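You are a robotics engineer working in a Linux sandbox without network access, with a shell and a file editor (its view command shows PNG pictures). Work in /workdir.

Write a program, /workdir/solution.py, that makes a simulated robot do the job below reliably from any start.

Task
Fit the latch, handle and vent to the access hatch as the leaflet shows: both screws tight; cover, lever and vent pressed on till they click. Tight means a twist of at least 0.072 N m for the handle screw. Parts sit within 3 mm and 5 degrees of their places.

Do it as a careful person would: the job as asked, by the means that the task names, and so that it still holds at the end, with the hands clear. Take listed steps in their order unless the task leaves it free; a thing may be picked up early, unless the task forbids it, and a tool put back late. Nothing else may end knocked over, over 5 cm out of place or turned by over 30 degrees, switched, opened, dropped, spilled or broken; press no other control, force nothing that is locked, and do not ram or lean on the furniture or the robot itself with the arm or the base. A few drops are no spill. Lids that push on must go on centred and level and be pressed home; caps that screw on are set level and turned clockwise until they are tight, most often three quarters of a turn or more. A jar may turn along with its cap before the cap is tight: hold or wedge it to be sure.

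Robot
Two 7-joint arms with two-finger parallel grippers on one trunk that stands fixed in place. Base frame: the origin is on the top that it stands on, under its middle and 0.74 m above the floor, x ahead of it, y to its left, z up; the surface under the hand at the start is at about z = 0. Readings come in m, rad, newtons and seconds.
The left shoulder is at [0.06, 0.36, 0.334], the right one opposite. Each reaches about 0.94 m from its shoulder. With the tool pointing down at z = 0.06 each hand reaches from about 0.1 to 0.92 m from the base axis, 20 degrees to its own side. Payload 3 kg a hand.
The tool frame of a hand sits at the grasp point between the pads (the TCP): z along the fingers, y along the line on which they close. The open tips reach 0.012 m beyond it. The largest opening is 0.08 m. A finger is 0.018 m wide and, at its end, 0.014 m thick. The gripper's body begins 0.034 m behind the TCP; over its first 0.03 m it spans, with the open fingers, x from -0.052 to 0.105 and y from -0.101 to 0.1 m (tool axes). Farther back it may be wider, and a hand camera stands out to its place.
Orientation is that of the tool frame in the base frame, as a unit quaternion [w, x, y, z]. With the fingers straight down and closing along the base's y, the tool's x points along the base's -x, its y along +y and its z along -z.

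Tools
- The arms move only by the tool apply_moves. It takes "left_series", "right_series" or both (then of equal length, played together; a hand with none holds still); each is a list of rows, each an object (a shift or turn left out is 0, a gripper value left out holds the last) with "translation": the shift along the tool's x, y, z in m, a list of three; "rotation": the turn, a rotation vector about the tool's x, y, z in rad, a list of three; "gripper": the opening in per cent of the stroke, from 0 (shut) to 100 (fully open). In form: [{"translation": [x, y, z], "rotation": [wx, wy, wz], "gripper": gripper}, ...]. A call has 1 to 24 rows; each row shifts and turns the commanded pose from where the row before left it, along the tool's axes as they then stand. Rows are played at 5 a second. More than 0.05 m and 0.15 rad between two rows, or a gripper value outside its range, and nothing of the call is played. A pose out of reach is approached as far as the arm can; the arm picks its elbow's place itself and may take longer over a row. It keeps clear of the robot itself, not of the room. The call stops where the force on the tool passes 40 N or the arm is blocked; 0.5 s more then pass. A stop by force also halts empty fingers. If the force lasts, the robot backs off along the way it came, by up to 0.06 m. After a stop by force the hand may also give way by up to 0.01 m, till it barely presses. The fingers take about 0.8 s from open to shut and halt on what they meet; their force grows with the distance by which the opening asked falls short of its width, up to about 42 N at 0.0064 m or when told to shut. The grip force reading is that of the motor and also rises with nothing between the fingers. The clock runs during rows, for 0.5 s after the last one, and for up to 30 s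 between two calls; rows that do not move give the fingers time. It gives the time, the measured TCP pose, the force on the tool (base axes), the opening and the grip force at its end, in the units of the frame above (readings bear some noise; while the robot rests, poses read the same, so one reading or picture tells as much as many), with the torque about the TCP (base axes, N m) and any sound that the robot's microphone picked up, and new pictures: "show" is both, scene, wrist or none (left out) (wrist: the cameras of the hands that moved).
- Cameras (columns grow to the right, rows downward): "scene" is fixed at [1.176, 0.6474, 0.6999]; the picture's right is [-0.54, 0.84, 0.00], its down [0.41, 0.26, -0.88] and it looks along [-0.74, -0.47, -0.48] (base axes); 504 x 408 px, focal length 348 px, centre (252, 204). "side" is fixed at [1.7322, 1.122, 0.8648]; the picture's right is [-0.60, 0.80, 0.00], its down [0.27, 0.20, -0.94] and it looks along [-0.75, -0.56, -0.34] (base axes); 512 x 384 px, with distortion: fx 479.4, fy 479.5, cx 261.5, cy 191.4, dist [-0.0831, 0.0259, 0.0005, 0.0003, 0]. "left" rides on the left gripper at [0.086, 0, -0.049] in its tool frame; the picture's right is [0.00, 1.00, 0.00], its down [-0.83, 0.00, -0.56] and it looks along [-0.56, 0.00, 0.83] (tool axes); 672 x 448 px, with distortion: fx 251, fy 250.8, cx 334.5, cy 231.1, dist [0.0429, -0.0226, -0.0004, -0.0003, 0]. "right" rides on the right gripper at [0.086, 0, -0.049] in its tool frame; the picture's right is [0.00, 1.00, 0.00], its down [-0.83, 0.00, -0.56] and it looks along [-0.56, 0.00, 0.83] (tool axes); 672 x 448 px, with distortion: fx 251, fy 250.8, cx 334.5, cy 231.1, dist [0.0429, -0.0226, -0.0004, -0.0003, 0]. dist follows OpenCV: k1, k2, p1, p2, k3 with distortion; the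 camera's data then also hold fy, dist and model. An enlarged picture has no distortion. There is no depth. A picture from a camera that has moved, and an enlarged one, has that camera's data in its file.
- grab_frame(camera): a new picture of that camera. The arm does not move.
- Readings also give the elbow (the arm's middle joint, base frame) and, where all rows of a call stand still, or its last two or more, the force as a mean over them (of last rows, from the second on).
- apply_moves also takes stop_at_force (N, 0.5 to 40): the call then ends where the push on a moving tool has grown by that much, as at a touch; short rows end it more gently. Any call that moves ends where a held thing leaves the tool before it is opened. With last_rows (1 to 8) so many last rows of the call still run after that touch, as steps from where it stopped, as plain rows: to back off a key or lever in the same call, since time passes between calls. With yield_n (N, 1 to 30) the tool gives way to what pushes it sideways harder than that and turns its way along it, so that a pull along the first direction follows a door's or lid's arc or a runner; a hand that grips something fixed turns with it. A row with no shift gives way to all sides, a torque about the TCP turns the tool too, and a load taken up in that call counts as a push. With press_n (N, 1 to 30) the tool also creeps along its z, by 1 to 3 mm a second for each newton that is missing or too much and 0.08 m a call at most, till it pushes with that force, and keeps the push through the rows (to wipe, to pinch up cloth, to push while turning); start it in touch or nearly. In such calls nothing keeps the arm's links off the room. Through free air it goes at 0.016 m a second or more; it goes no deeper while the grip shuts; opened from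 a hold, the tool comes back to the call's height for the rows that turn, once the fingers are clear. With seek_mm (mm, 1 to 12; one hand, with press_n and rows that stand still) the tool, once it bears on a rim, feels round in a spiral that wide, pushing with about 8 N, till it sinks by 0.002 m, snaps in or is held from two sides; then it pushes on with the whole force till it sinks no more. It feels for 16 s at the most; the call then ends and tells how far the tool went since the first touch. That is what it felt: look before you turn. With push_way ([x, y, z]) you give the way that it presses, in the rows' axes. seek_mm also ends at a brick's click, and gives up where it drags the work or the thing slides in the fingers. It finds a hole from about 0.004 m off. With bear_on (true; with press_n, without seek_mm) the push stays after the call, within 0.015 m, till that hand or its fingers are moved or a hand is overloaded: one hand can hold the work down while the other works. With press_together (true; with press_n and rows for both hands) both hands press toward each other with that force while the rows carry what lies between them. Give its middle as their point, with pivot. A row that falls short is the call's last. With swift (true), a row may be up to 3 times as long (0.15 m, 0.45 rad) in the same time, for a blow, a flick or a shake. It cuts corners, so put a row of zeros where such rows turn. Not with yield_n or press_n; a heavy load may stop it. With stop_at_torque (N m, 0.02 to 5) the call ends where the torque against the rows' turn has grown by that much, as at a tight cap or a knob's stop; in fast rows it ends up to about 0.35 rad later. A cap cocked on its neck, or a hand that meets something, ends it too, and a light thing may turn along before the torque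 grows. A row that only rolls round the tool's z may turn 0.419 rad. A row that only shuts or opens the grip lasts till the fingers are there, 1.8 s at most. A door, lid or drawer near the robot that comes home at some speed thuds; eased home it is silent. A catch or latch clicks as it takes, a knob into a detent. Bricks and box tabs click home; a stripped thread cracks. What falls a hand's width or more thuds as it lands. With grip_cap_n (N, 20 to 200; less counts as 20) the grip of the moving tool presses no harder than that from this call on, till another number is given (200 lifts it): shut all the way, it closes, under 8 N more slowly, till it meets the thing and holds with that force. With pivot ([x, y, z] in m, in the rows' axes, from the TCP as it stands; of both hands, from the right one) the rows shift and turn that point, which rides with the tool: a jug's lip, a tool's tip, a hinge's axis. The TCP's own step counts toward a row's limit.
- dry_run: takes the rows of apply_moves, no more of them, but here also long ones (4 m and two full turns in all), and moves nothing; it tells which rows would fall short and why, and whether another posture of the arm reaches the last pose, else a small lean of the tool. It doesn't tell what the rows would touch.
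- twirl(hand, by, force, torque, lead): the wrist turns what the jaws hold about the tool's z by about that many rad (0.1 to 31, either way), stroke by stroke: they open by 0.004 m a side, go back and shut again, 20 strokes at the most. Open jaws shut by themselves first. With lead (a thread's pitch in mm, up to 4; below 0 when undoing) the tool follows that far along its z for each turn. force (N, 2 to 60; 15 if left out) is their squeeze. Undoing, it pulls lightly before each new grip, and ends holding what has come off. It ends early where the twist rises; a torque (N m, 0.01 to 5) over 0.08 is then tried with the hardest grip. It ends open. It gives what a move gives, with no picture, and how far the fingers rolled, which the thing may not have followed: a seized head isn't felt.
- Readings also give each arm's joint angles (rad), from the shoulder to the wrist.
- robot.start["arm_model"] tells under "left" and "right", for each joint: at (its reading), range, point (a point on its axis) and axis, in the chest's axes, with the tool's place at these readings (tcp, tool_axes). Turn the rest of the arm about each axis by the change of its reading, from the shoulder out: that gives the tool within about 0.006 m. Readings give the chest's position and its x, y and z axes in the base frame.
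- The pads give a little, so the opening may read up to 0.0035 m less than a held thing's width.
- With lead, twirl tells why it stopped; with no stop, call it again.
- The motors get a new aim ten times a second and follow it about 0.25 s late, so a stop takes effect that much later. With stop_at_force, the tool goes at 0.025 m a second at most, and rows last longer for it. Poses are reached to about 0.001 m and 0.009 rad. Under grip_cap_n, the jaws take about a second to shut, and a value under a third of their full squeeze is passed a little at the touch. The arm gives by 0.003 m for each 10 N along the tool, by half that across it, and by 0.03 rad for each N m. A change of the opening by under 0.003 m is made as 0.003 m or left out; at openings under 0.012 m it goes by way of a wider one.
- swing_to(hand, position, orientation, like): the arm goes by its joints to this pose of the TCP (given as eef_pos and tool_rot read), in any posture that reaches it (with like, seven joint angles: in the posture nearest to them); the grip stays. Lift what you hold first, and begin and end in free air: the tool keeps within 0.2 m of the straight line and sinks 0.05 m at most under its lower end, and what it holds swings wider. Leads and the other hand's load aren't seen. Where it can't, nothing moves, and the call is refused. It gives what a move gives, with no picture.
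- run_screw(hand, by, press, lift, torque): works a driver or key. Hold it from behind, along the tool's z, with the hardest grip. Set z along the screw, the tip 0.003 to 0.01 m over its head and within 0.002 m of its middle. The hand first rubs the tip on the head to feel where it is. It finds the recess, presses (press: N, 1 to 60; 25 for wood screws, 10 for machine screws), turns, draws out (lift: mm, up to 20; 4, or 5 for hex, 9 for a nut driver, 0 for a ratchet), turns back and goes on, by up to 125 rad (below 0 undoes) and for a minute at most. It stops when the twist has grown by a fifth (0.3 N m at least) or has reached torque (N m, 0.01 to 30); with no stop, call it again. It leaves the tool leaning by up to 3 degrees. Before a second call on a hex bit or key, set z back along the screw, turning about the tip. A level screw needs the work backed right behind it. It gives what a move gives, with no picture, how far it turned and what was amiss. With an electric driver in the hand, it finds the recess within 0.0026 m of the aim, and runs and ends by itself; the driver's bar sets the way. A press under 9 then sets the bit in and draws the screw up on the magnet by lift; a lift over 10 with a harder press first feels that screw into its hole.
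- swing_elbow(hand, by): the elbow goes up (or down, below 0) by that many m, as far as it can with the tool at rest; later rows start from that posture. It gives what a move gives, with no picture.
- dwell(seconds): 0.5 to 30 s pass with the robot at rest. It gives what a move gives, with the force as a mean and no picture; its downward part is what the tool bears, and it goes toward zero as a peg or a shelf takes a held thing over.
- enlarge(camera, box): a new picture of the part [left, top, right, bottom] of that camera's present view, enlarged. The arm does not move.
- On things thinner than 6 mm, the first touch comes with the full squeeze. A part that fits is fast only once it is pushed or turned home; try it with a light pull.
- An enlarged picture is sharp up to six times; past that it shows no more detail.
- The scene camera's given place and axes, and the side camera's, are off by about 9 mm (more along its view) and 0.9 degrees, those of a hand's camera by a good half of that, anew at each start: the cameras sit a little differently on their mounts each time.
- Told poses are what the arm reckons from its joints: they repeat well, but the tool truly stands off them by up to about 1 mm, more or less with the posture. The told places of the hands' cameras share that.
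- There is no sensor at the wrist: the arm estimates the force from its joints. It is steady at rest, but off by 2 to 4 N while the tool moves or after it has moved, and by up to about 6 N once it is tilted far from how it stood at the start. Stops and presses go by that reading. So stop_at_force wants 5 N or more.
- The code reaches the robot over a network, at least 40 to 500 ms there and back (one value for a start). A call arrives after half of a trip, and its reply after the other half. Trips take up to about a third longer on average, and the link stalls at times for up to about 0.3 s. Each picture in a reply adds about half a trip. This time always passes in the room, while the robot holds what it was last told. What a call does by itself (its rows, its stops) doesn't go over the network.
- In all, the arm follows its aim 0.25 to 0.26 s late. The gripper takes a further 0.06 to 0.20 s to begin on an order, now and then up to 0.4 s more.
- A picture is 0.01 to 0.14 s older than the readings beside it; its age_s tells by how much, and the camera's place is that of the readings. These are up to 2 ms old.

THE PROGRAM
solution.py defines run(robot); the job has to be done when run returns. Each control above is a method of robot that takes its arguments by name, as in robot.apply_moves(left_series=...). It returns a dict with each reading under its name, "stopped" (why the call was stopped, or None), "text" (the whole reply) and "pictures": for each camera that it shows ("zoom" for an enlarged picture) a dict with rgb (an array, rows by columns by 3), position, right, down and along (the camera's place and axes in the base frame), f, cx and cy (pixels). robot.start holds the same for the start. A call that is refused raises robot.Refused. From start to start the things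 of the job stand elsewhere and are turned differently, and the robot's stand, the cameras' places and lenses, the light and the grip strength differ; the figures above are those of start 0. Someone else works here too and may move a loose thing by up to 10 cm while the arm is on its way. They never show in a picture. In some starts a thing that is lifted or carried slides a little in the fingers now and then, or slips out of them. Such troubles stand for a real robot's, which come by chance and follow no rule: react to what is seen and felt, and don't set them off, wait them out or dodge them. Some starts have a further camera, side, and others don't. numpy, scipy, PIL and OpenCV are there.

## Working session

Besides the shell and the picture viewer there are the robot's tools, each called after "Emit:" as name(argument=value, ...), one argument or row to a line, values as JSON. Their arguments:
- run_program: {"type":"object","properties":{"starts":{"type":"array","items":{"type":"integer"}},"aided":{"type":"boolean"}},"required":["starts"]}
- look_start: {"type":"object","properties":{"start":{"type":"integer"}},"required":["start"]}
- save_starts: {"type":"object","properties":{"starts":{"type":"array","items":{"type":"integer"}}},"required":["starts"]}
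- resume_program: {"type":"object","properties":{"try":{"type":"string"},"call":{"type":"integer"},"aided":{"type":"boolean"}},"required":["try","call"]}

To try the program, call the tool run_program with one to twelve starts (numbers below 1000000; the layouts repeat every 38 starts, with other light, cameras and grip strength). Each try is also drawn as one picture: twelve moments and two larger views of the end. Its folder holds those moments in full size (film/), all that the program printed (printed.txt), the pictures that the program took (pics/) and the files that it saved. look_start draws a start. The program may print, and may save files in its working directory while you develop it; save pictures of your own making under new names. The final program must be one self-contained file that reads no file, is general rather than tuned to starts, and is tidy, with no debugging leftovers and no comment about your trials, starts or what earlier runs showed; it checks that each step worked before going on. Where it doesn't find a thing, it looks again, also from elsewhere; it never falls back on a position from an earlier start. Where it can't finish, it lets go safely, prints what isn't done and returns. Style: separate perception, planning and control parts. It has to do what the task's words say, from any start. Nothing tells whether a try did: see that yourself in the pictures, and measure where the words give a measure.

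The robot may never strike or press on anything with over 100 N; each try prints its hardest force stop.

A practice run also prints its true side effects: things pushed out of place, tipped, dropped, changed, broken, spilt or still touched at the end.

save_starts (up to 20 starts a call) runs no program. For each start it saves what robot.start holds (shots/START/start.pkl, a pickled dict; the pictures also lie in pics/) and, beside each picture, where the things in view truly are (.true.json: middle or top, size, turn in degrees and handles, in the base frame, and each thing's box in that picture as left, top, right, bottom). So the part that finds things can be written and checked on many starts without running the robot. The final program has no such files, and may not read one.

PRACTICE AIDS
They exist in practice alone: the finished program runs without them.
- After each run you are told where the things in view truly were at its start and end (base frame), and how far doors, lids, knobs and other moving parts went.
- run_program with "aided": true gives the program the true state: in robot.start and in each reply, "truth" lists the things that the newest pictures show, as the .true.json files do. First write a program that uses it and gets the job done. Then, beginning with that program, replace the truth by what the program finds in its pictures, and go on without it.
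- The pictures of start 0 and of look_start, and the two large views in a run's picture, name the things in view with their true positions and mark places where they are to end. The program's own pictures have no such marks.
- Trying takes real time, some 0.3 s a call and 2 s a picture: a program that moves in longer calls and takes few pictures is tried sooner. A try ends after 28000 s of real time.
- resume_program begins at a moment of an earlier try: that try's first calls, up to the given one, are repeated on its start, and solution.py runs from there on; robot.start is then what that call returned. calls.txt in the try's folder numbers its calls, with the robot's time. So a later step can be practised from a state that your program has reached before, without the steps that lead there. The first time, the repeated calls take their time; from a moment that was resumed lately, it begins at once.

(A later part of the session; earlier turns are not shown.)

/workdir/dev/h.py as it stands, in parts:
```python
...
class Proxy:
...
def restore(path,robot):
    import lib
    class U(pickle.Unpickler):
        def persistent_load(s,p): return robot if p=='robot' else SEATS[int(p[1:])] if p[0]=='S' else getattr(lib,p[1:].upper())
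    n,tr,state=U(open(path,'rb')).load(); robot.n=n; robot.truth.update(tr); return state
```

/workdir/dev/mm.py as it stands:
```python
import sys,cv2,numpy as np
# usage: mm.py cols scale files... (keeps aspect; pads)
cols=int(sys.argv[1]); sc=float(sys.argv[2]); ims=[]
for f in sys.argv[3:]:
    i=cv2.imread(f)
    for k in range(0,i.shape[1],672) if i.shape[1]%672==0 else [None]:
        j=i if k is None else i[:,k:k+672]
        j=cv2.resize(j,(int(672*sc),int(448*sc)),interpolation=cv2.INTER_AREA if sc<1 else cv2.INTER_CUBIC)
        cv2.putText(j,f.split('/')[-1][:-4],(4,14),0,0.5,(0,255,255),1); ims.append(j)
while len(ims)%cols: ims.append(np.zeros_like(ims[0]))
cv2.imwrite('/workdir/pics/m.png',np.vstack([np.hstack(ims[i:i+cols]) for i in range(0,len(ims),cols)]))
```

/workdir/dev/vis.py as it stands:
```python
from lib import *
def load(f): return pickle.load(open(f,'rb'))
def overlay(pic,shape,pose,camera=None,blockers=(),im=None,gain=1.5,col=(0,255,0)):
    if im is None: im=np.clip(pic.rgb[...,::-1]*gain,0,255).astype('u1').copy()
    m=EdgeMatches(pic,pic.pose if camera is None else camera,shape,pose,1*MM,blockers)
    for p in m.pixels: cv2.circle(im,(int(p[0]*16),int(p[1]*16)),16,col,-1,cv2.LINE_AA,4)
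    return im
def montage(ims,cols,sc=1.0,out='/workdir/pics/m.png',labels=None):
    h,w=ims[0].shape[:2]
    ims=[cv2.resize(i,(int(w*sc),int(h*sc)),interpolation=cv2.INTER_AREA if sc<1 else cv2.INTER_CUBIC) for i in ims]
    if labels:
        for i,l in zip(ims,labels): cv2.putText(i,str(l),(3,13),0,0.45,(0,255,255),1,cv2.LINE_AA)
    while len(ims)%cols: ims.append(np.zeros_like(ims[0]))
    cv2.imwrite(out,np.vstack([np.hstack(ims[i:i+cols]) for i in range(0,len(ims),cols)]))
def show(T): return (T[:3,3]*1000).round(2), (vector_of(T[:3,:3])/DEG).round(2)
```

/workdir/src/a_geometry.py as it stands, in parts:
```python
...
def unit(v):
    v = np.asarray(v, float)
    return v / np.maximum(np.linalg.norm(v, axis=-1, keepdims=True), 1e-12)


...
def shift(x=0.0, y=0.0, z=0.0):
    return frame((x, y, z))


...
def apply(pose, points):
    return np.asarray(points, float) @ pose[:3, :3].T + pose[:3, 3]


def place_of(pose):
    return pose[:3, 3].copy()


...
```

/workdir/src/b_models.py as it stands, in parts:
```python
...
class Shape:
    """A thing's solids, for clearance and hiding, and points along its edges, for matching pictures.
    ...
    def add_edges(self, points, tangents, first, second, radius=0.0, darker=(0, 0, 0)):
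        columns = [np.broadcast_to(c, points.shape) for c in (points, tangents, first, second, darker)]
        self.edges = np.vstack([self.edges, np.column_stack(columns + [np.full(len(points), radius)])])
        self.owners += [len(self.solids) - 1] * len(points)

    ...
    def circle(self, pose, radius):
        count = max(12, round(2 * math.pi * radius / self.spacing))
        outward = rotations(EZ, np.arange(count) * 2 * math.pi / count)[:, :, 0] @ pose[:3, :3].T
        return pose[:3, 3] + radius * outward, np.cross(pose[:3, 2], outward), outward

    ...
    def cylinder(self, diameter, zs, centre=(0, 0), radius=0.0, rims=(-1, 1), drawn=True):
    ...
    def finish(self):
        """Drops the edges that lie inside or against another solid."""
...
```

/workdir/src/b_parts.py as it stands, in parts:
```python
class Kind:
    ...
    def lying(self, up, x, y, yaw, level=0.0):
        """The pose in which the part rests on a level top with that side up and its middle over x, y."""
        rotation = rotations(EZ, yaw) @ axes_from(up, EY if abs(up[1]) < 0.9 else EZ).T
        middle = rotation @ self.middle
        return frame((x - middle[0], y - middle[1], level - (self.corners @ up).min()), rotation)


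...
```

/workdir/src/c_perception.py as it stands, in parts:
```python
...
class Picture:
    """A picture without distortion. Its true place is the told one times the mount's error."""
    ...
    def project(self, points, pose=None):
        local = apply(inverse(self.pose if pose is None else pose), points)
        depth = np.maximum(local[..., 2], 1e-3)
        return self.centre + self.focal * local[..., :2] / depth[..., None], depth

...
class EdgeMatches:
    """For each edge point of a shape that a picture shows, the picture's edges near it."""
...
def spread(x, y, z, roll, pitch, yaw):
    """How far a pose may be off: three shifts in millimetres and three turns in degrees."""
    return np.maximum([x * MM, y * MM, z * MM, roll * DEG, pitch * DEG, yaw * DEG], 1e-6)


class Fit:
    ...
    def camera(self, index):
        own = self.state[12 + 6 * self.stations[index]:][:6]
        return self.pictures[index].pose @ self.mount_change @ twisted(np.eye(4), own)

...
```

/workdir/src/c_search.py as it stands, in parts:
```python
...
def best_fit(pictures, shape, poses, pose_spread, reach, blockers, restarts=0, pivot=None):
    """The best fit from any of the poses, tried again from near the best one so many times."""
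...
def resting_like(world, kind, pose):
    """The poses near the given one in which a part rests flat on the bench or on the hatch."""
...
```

View /workdir/pics/m.png

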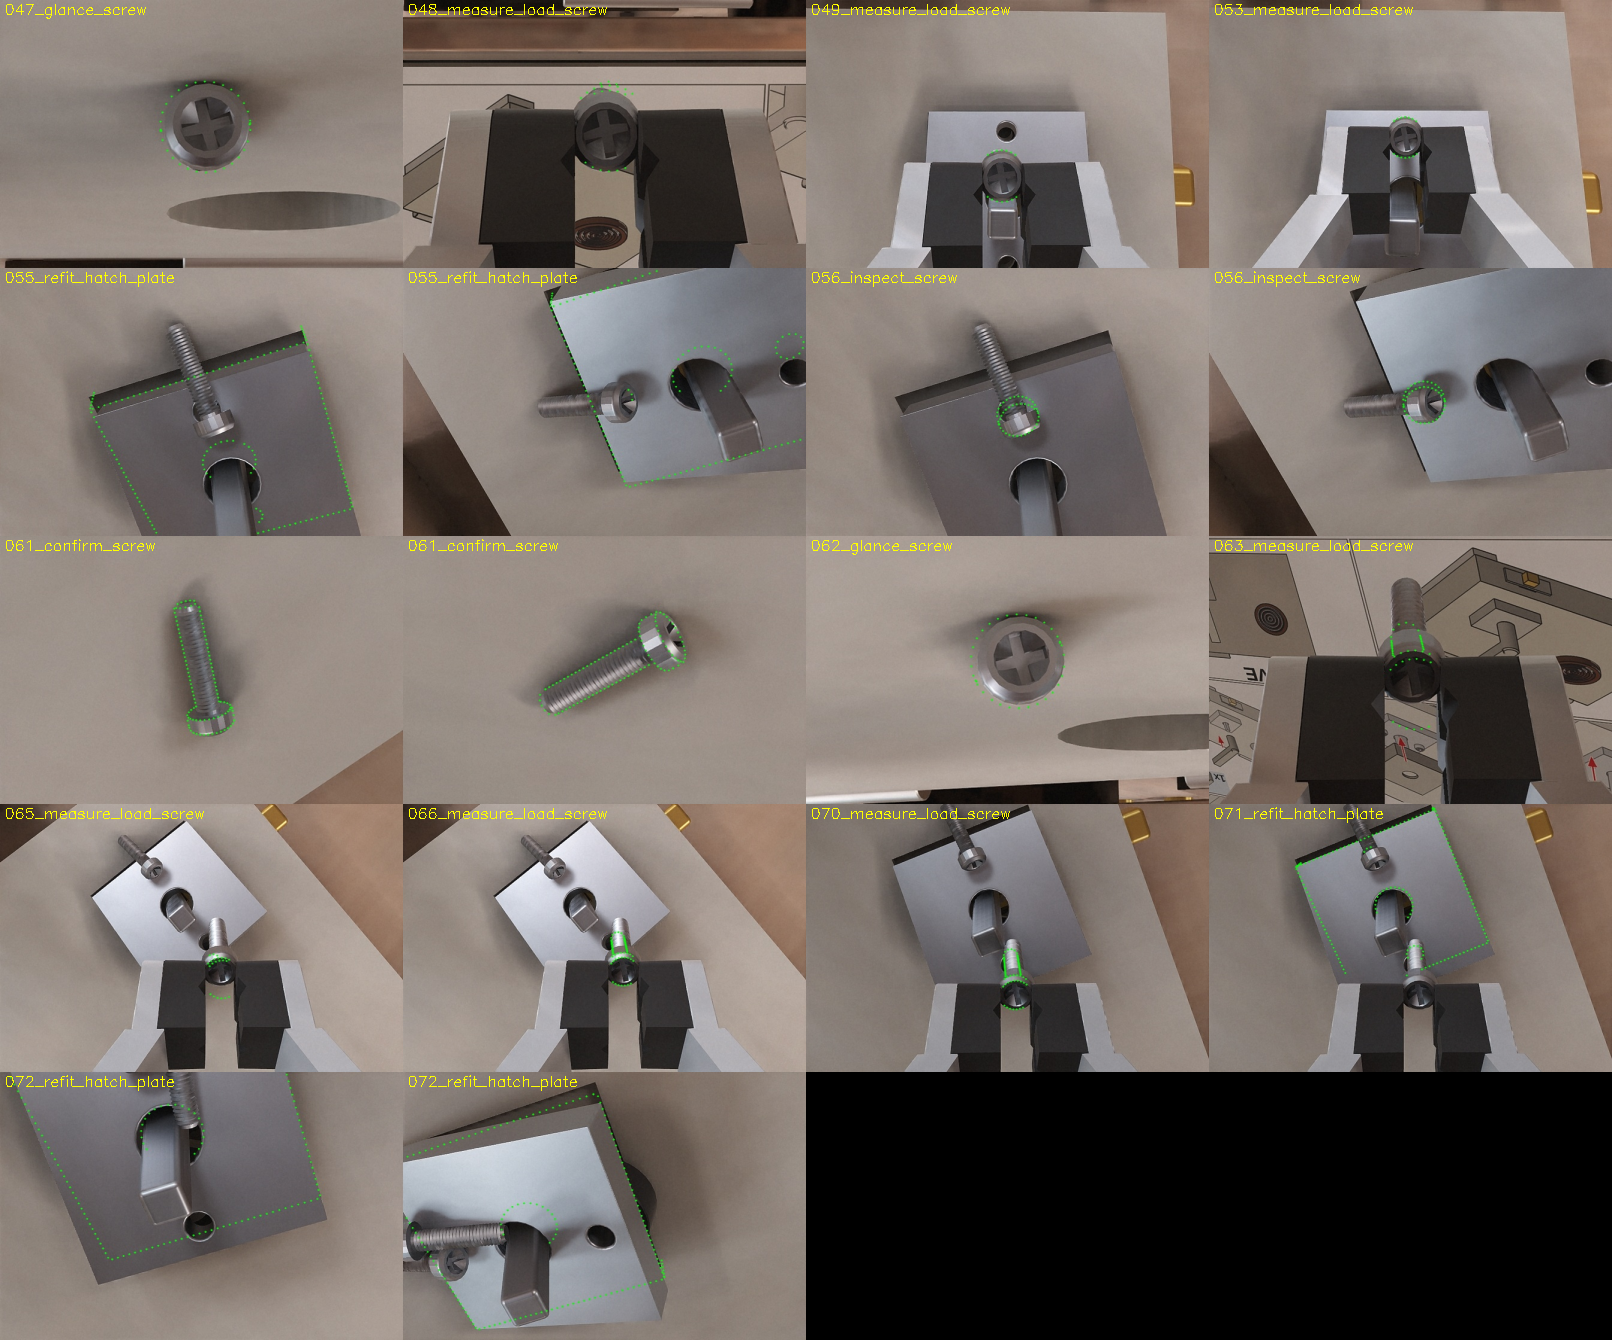

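```bash
cd /workdir; grep -n "cassette\|plate" runs/024_start12/printed.txt | cut -c1-150 | head -40; ls runs/025_start12/film runs/025_start12; d=runs/024_start12/my; python3 dev/mm.py 4 0.6 $d/*inspect_cassette* $d/*inspect_plate*
```

```text
38:STEP 3 fit the cassette real 212
39:  #113 t202 19 confirm cassette s0.87 sh1.00 d [0.4 -0.3 0.1][-0.0 0.0 1.7]
40:  #113 t202 TAKE cassette lean 0 open 32  tcp [0.0 0.0 17.2]
41:  #116 t210 20 glance cassette s0.84 sh1.00 d [0.4 0.1 -0.0][0.0 0.0 0.3]
42:  #121 t220 21 measure_load cassette s0.77 sh0.79 d [0.1 0.1 -0.6][0.1 1.0 -0.0]
44:  #123 t224 22 measure_load cassette s0.91 sh0.79 d [-0.1 0.1 0.1][-0.0 0.0 0.0]
46:  #125 t225 24 measure_load cassette s0.89 sh0.79 d [0.1 0.0 -0.0][-0.0 0.1 -0.0]
48:  #128 t231 LETGO cassette lean 1 F [0.1 0.0 0.8] at [-61.7 38.1 50.9][0.2 0.1 -45.1]
50:  #134 t239 27 inspect cassette s0.65 sh0.88 d [0.6 -0.2 0.6][-2.8 -2.6 1.3]
52:STEP 4 fit the rose plate real 266
53:  #138 t245 28 confirm plate s0.92 sh1.00 d [0.6 -0.4 0.5][-0.0 0.2 -0.0]
54:  #138 t245 TAKE rose plate lean 0 open 60  tcp [0.0 0.0 16.7]
55:  #141 t250 29 glance plate s0.92 sh1.00 d [-0.3 0.0 0.0][-0.0 0.0 0.0]
56:Trouble while trying to fit the rose plate: the fingers missed the rose plate.
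58:  #153 t269 31 confirm plate s0.05 sh1.00 d [-0.8 0.0 -0.0][-0.0 -0.1 -1.1]
59:  #153 t269 32 confirm plate s0.05 sh1.00 d [-1.8 1.0 0.7][1.0 -1.3 0.7]
60:  #164 t284 33 confirm plate s0.91 sh1.00 d [0.1 0.1 0.4][-0.2 -0.1 -0.1]
61:  #164 t284 TAKE rose plate lean 8 open 60  tcp [0.0 1.5 16.5]
62:  #166 t287 34 glance plate s0.91 sh1.00 d [0.3 -0.7 0.0][-0.0 0.0 0.2]
63:  #172 t298 35 measure_load plate s0.91 sh0.92 d [0.3 0.1 -1.0][0.1 0.3 -0.1]
65:  #174 t302 36 measure_load plate s0.91 sh0.92 d [-0.1 0.0 0.1][-0.1 0.0 0.1]
67:  #176 t303 38 measure_load plate s0.90 sh0.92 d [0.0 0.0 -0.1][0.1 -0.0 -0.0]
69:  #179 t308 LETGO rose plate lean 8 F [-0.1 0.0 -0.5] at [-61.6 37.7 53.6][0.1 0.1 0.3]
71:  #185 t316 41 inspect plate s0.89 sh0.78 d [-0.2 0.2 -0.2][0.1 0.3 -0.1]
runs/025_start12:
calls.txt
film
film.png
log.pkl
my
pics
printed.txt
solution.py

runs/025_start12/film:
00_0s.png
01_25s.png
02_52s.png
03_89s.png
04_117s.png
05_153s.png
06_181s.png
07_231s.png
08_287s.png
09_360s.png
10_446s.png
11_544s.png
```

View /workdir/pics/m.png

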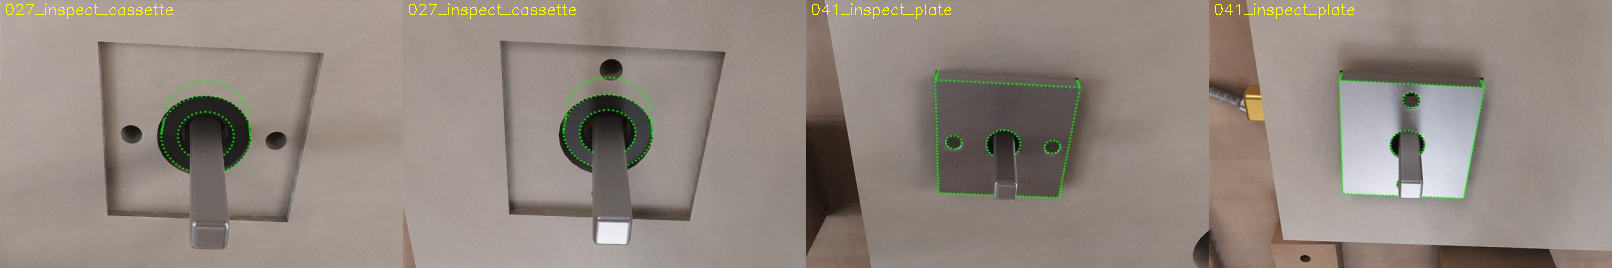

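```bash
cd /workdir; python3 - <<'E'
import cv2,numpy as np
ims=[]
for r,n in(('025','07_231s'),('025','08_287s'),('025','09_360s'),('025','11_544s')):
    i=cv2.imread(f'runs/{r}_start12/film/{n}.png'); h,w=i.shape[:2]; print(i.shape); ims.append(cv2.resize(i[h//4:h*7//8,w//4:w*7//8],(700,560),interpolation=cv2.INTER_CUBIC))
cv2.imwrite('pics/m.png',np.vstack([np.hstack(ims[:2]),np.hstack(ims[2:])]))
E
```

```text
(400, 640, 3)
(400, 640, 3)
(400, 640, 3)
(400, 640, 3)
```

View /workdir/pics/m.png

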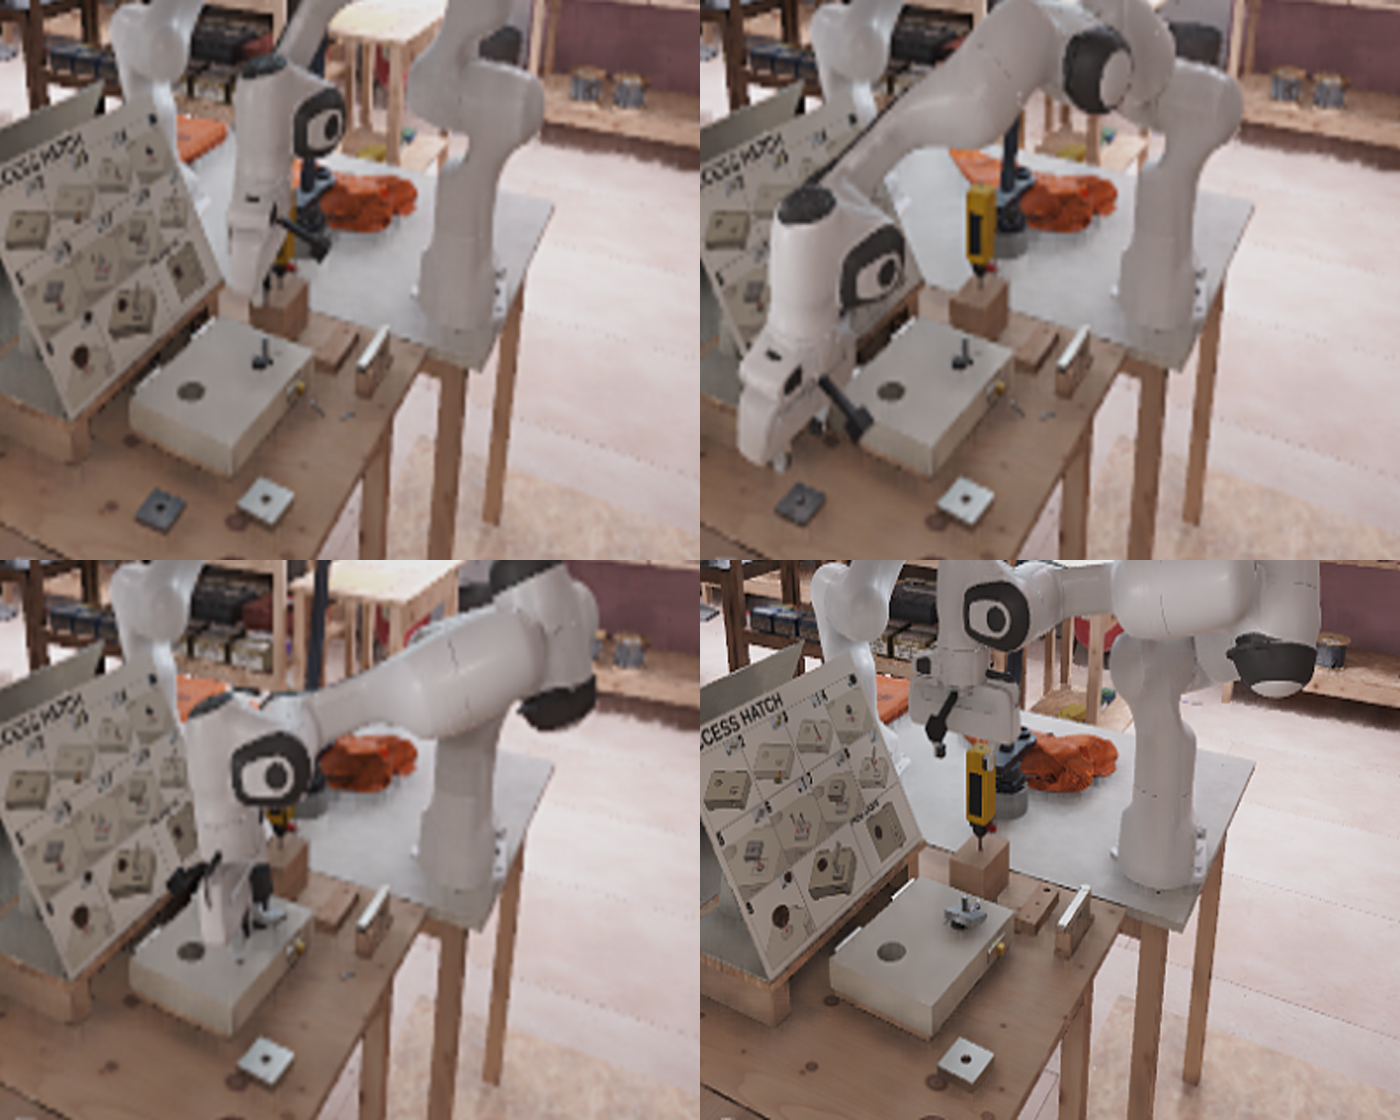

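```bash
cd /workdir/dev; cat >> h.py <<'E'
import json,glob
def zooms(d,m=None):
    out=[]
    for f in sorted(glob.glob(d+'/pics/*_zoom.json')):
        p=Picture(dict(json.load(open(f)),rgb=cv2.imread(f[:-4]+'png')[...,::-1]),m); p.name=os.path.basename(f)[:3]; out.append(p)
    return out
def job_at(d,k):
    class R: start=load('/workdir/shots/%d/start.pkl'%(int(d.split('start')[1])%38)); Refused=Exception
    return restore(d+f'/my/ck_{k}.pkl',Proxy(R))[0]
E
cat > t27.py <<'E'
from h import *
d='/workdir/runs/024_start12'; job=job_at(d,5); m=job.hand.mount
Z=zooms('/workdir/runs/025_start12',m); print([(p.name,int(p.focal)) for p in Z][:24])
s=job.world.parts[4]; P=Z[:2]
rests=resting_like(job.world,SCREW,s.pose)
f=best_fit(P,SCREW.shape,rests,LYING_SPREAD,4*MM,[],2); print(f.score)
ims=[]
def crop(p,pose,cam):
    c=p.project(apply(pose,SCREW.middle),cam)[0]; k=2.2
    M=np.array([[k,0,400-k*c[0]],[0,k,300-k*c[1]]]); im=cv2.warpAffine(np.clip(p.rgb[...,::-1]*1.6,0,255).astype('u1'),M,(800,600),flags=cv2.INTER_CUBIC)
    for q in EdgeMatches(p,cam,SCREW.shape,pose,1*MM,[]).pixels: cv2.circle(im,(int((k*q[0]+M[0,2])*16),int((k*q[1]+M[1,2])*16)),20,(0,255,0),-1,cv2.LINE_AA,4)
    return im
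ims=[crop(p,f.pose,f.camera(i)) for i,p in enumerate(P)]
montage(ims,2)
E
python3 t27.py
```

```text
[('218', 672), ('221', 1508), ('224', 1390), ('227', 1501), ('235', 862), ('238', 853), ('245', 1277), ('248', 1508), ('251', 1505), ('256', 1253), ('260', 786), ('263', 783), ('265', 627), ('289', 1006), ('291', 1005), ('293', 1432), ('297', 1507), ('301', 1507), ('307', 834), ('309', 840), ('315', 1251), ('317', 1507), ('322', 1505), ('327', 1166)]
0.7484215011386977
```

View /workdir/pics/m.png

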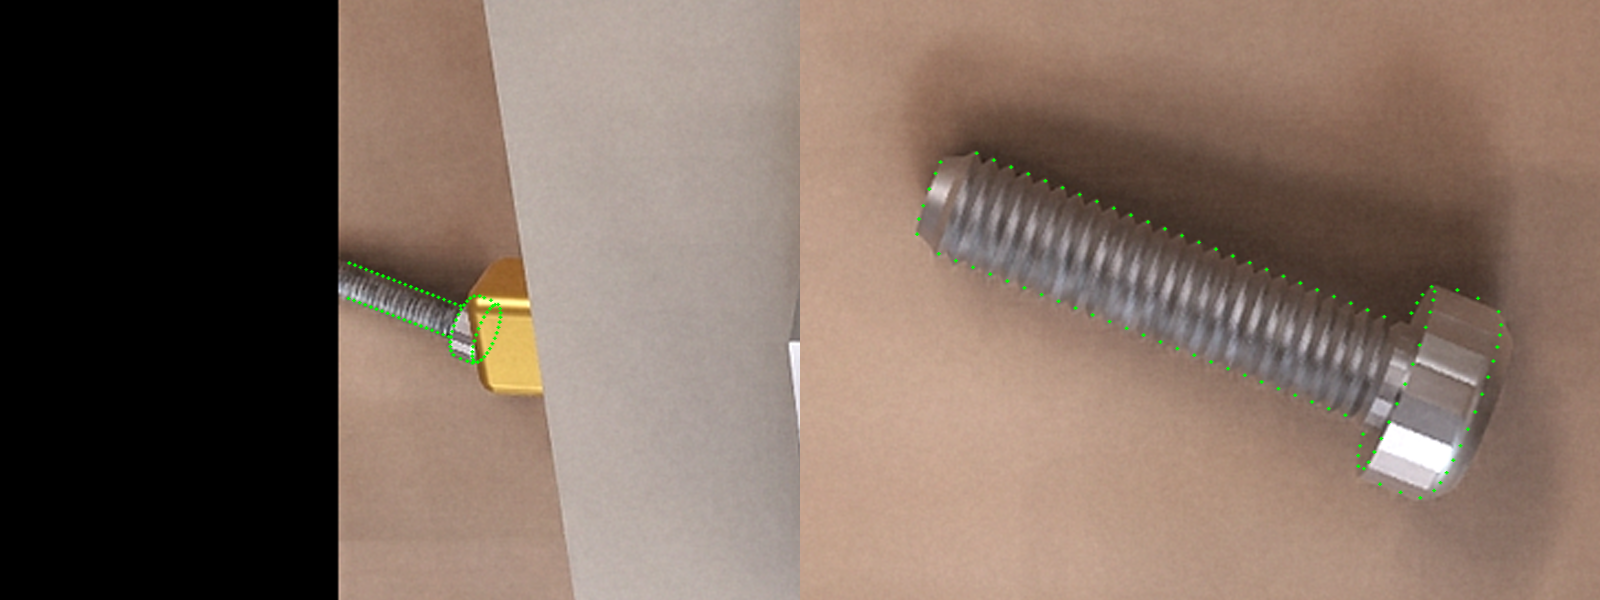

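```bash
cd /workdir/dev; cat > t27.py <<'E'
from h import *
d='/workdir/runs/024_start12'; job=job_at(d,5); m=job.hand.mount
Z={p.name:p for p in zooms('/workdir/runs/025_start12',m)}
def mk(D,H,d2,H2,S,L,r):
    sh=Shape(0.8).cylinder(D,(0,H)).cylinder(S,(-L,0),radius=r,rims=(-1,)).cylinder(d2,(H,H2),drawn=False)
    pts,t,o=sh.circle(shift(z=H2*MM),d2*MM/2); sh.add_edges(pts,t,unit(o+EZ),EZ)
    return sh.finish()
sets=[]
for a,b,lev in(('221','224',0),('245','248',HATCH_TOP),('297','301',0),('317','322',HATCH_TOP)):
    P=[Z[a],Z[b]]
    rays=[(place_of(p.pose),p.ray(p.size/2)) for p in P]; c=np.mean([e+r*(lev+.003-e[2])/r[2] for e,r in rays],0)
    f=best_fit(P,SCREW.shape,[SCREW.lying(SCREW.ups[0],c[0],c[1],y*DEG,lev) for y in range(0,360,12)],LYING_SPREAD,4*MM,[],2); print(a,round(f.score,2),show(f.pose)[0]); 
    if f.score>.65: sets.append((P,f.pose))
def sc(x): 
    sh=mk(*x); return np.mean([Fit(P,sh,pose,spread(1,1,.6,1,1,2),1.5*MM).score for P,pose in sets])
x=[9.1,3,7,4,4.7,22.2,.9]; best=sc(x); print(best)
for it in range(3):
    for i in range(7):
        for dlt in(.15,-.15,.3,-.3):
            y=list(x); y[i]=round(y[i]+dlt,2); v=sc(y)
            if v>best: best,x=v,y
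    print(round(best,3),x)
sh=mk(*x); ims=[]
for P,pose in sets:
    f=Fit(P,sh,pose,spread(1,1,.6,1,1,2),1.5*MM); print(f.score,f.pose[2,2],apply(f.pose,(0,0,0))[2]/MM)
    for i,p in enumerate(P):
        cam=f.camera(i); c=p.project(apply(f.pose,SCREW.middle),cam)[0]; k=1.25
        M=np.array([[k,0,200-k*c[0]],[0,k,200-k*c[1]]]); im=cv2.warpAffine(np.clip(p.rgb[...,::-1]*1.6,0,255).astype('u1'),M,(400,400),flags=cv2.INTER_CUBIC)
        for q in EdgeMatches(p,cam,sh,f.pose,1*MM,[]).pixels: cv2.circle(im,(int((k*q[0]+M[0,2])*16),int((k*q[1]+M[1,2])*16)),12,(0,255,0),-1,cv2.LINE_AA,4)
        ims.append(im)
montage(ims,4)
E
OMP_NUM_THREADS=1 python3 t27.py
```

```text
221 0.83 [446.04 234.02   4.82]
245 0.75 [565.04 164.8   59.79]
297 0.76 [445.31 285.42   4.84]
317 0.79 [589.28 166.16  59.67]
0.7881029663337841
0.788 [9.1, 3, 7.15, 4, 4.7, 22.2, 0.9]
0.789 [9.1, 3, 7.3, 4, 4.7, 22.2, 0.9]
0.789 [9.1, 3, 7.3, 4, 4.7, 22.2, 0.9]
0.8162474901187066 0.11894551068860297 4.737127567470931
0.7814970891328358 0.1229617181260839 59.45020369797708
0.7808467894740994 0.11722857638648977 4.766648539931318
0.7791403907078982 0.11943724995503562 59.170477006026715
```

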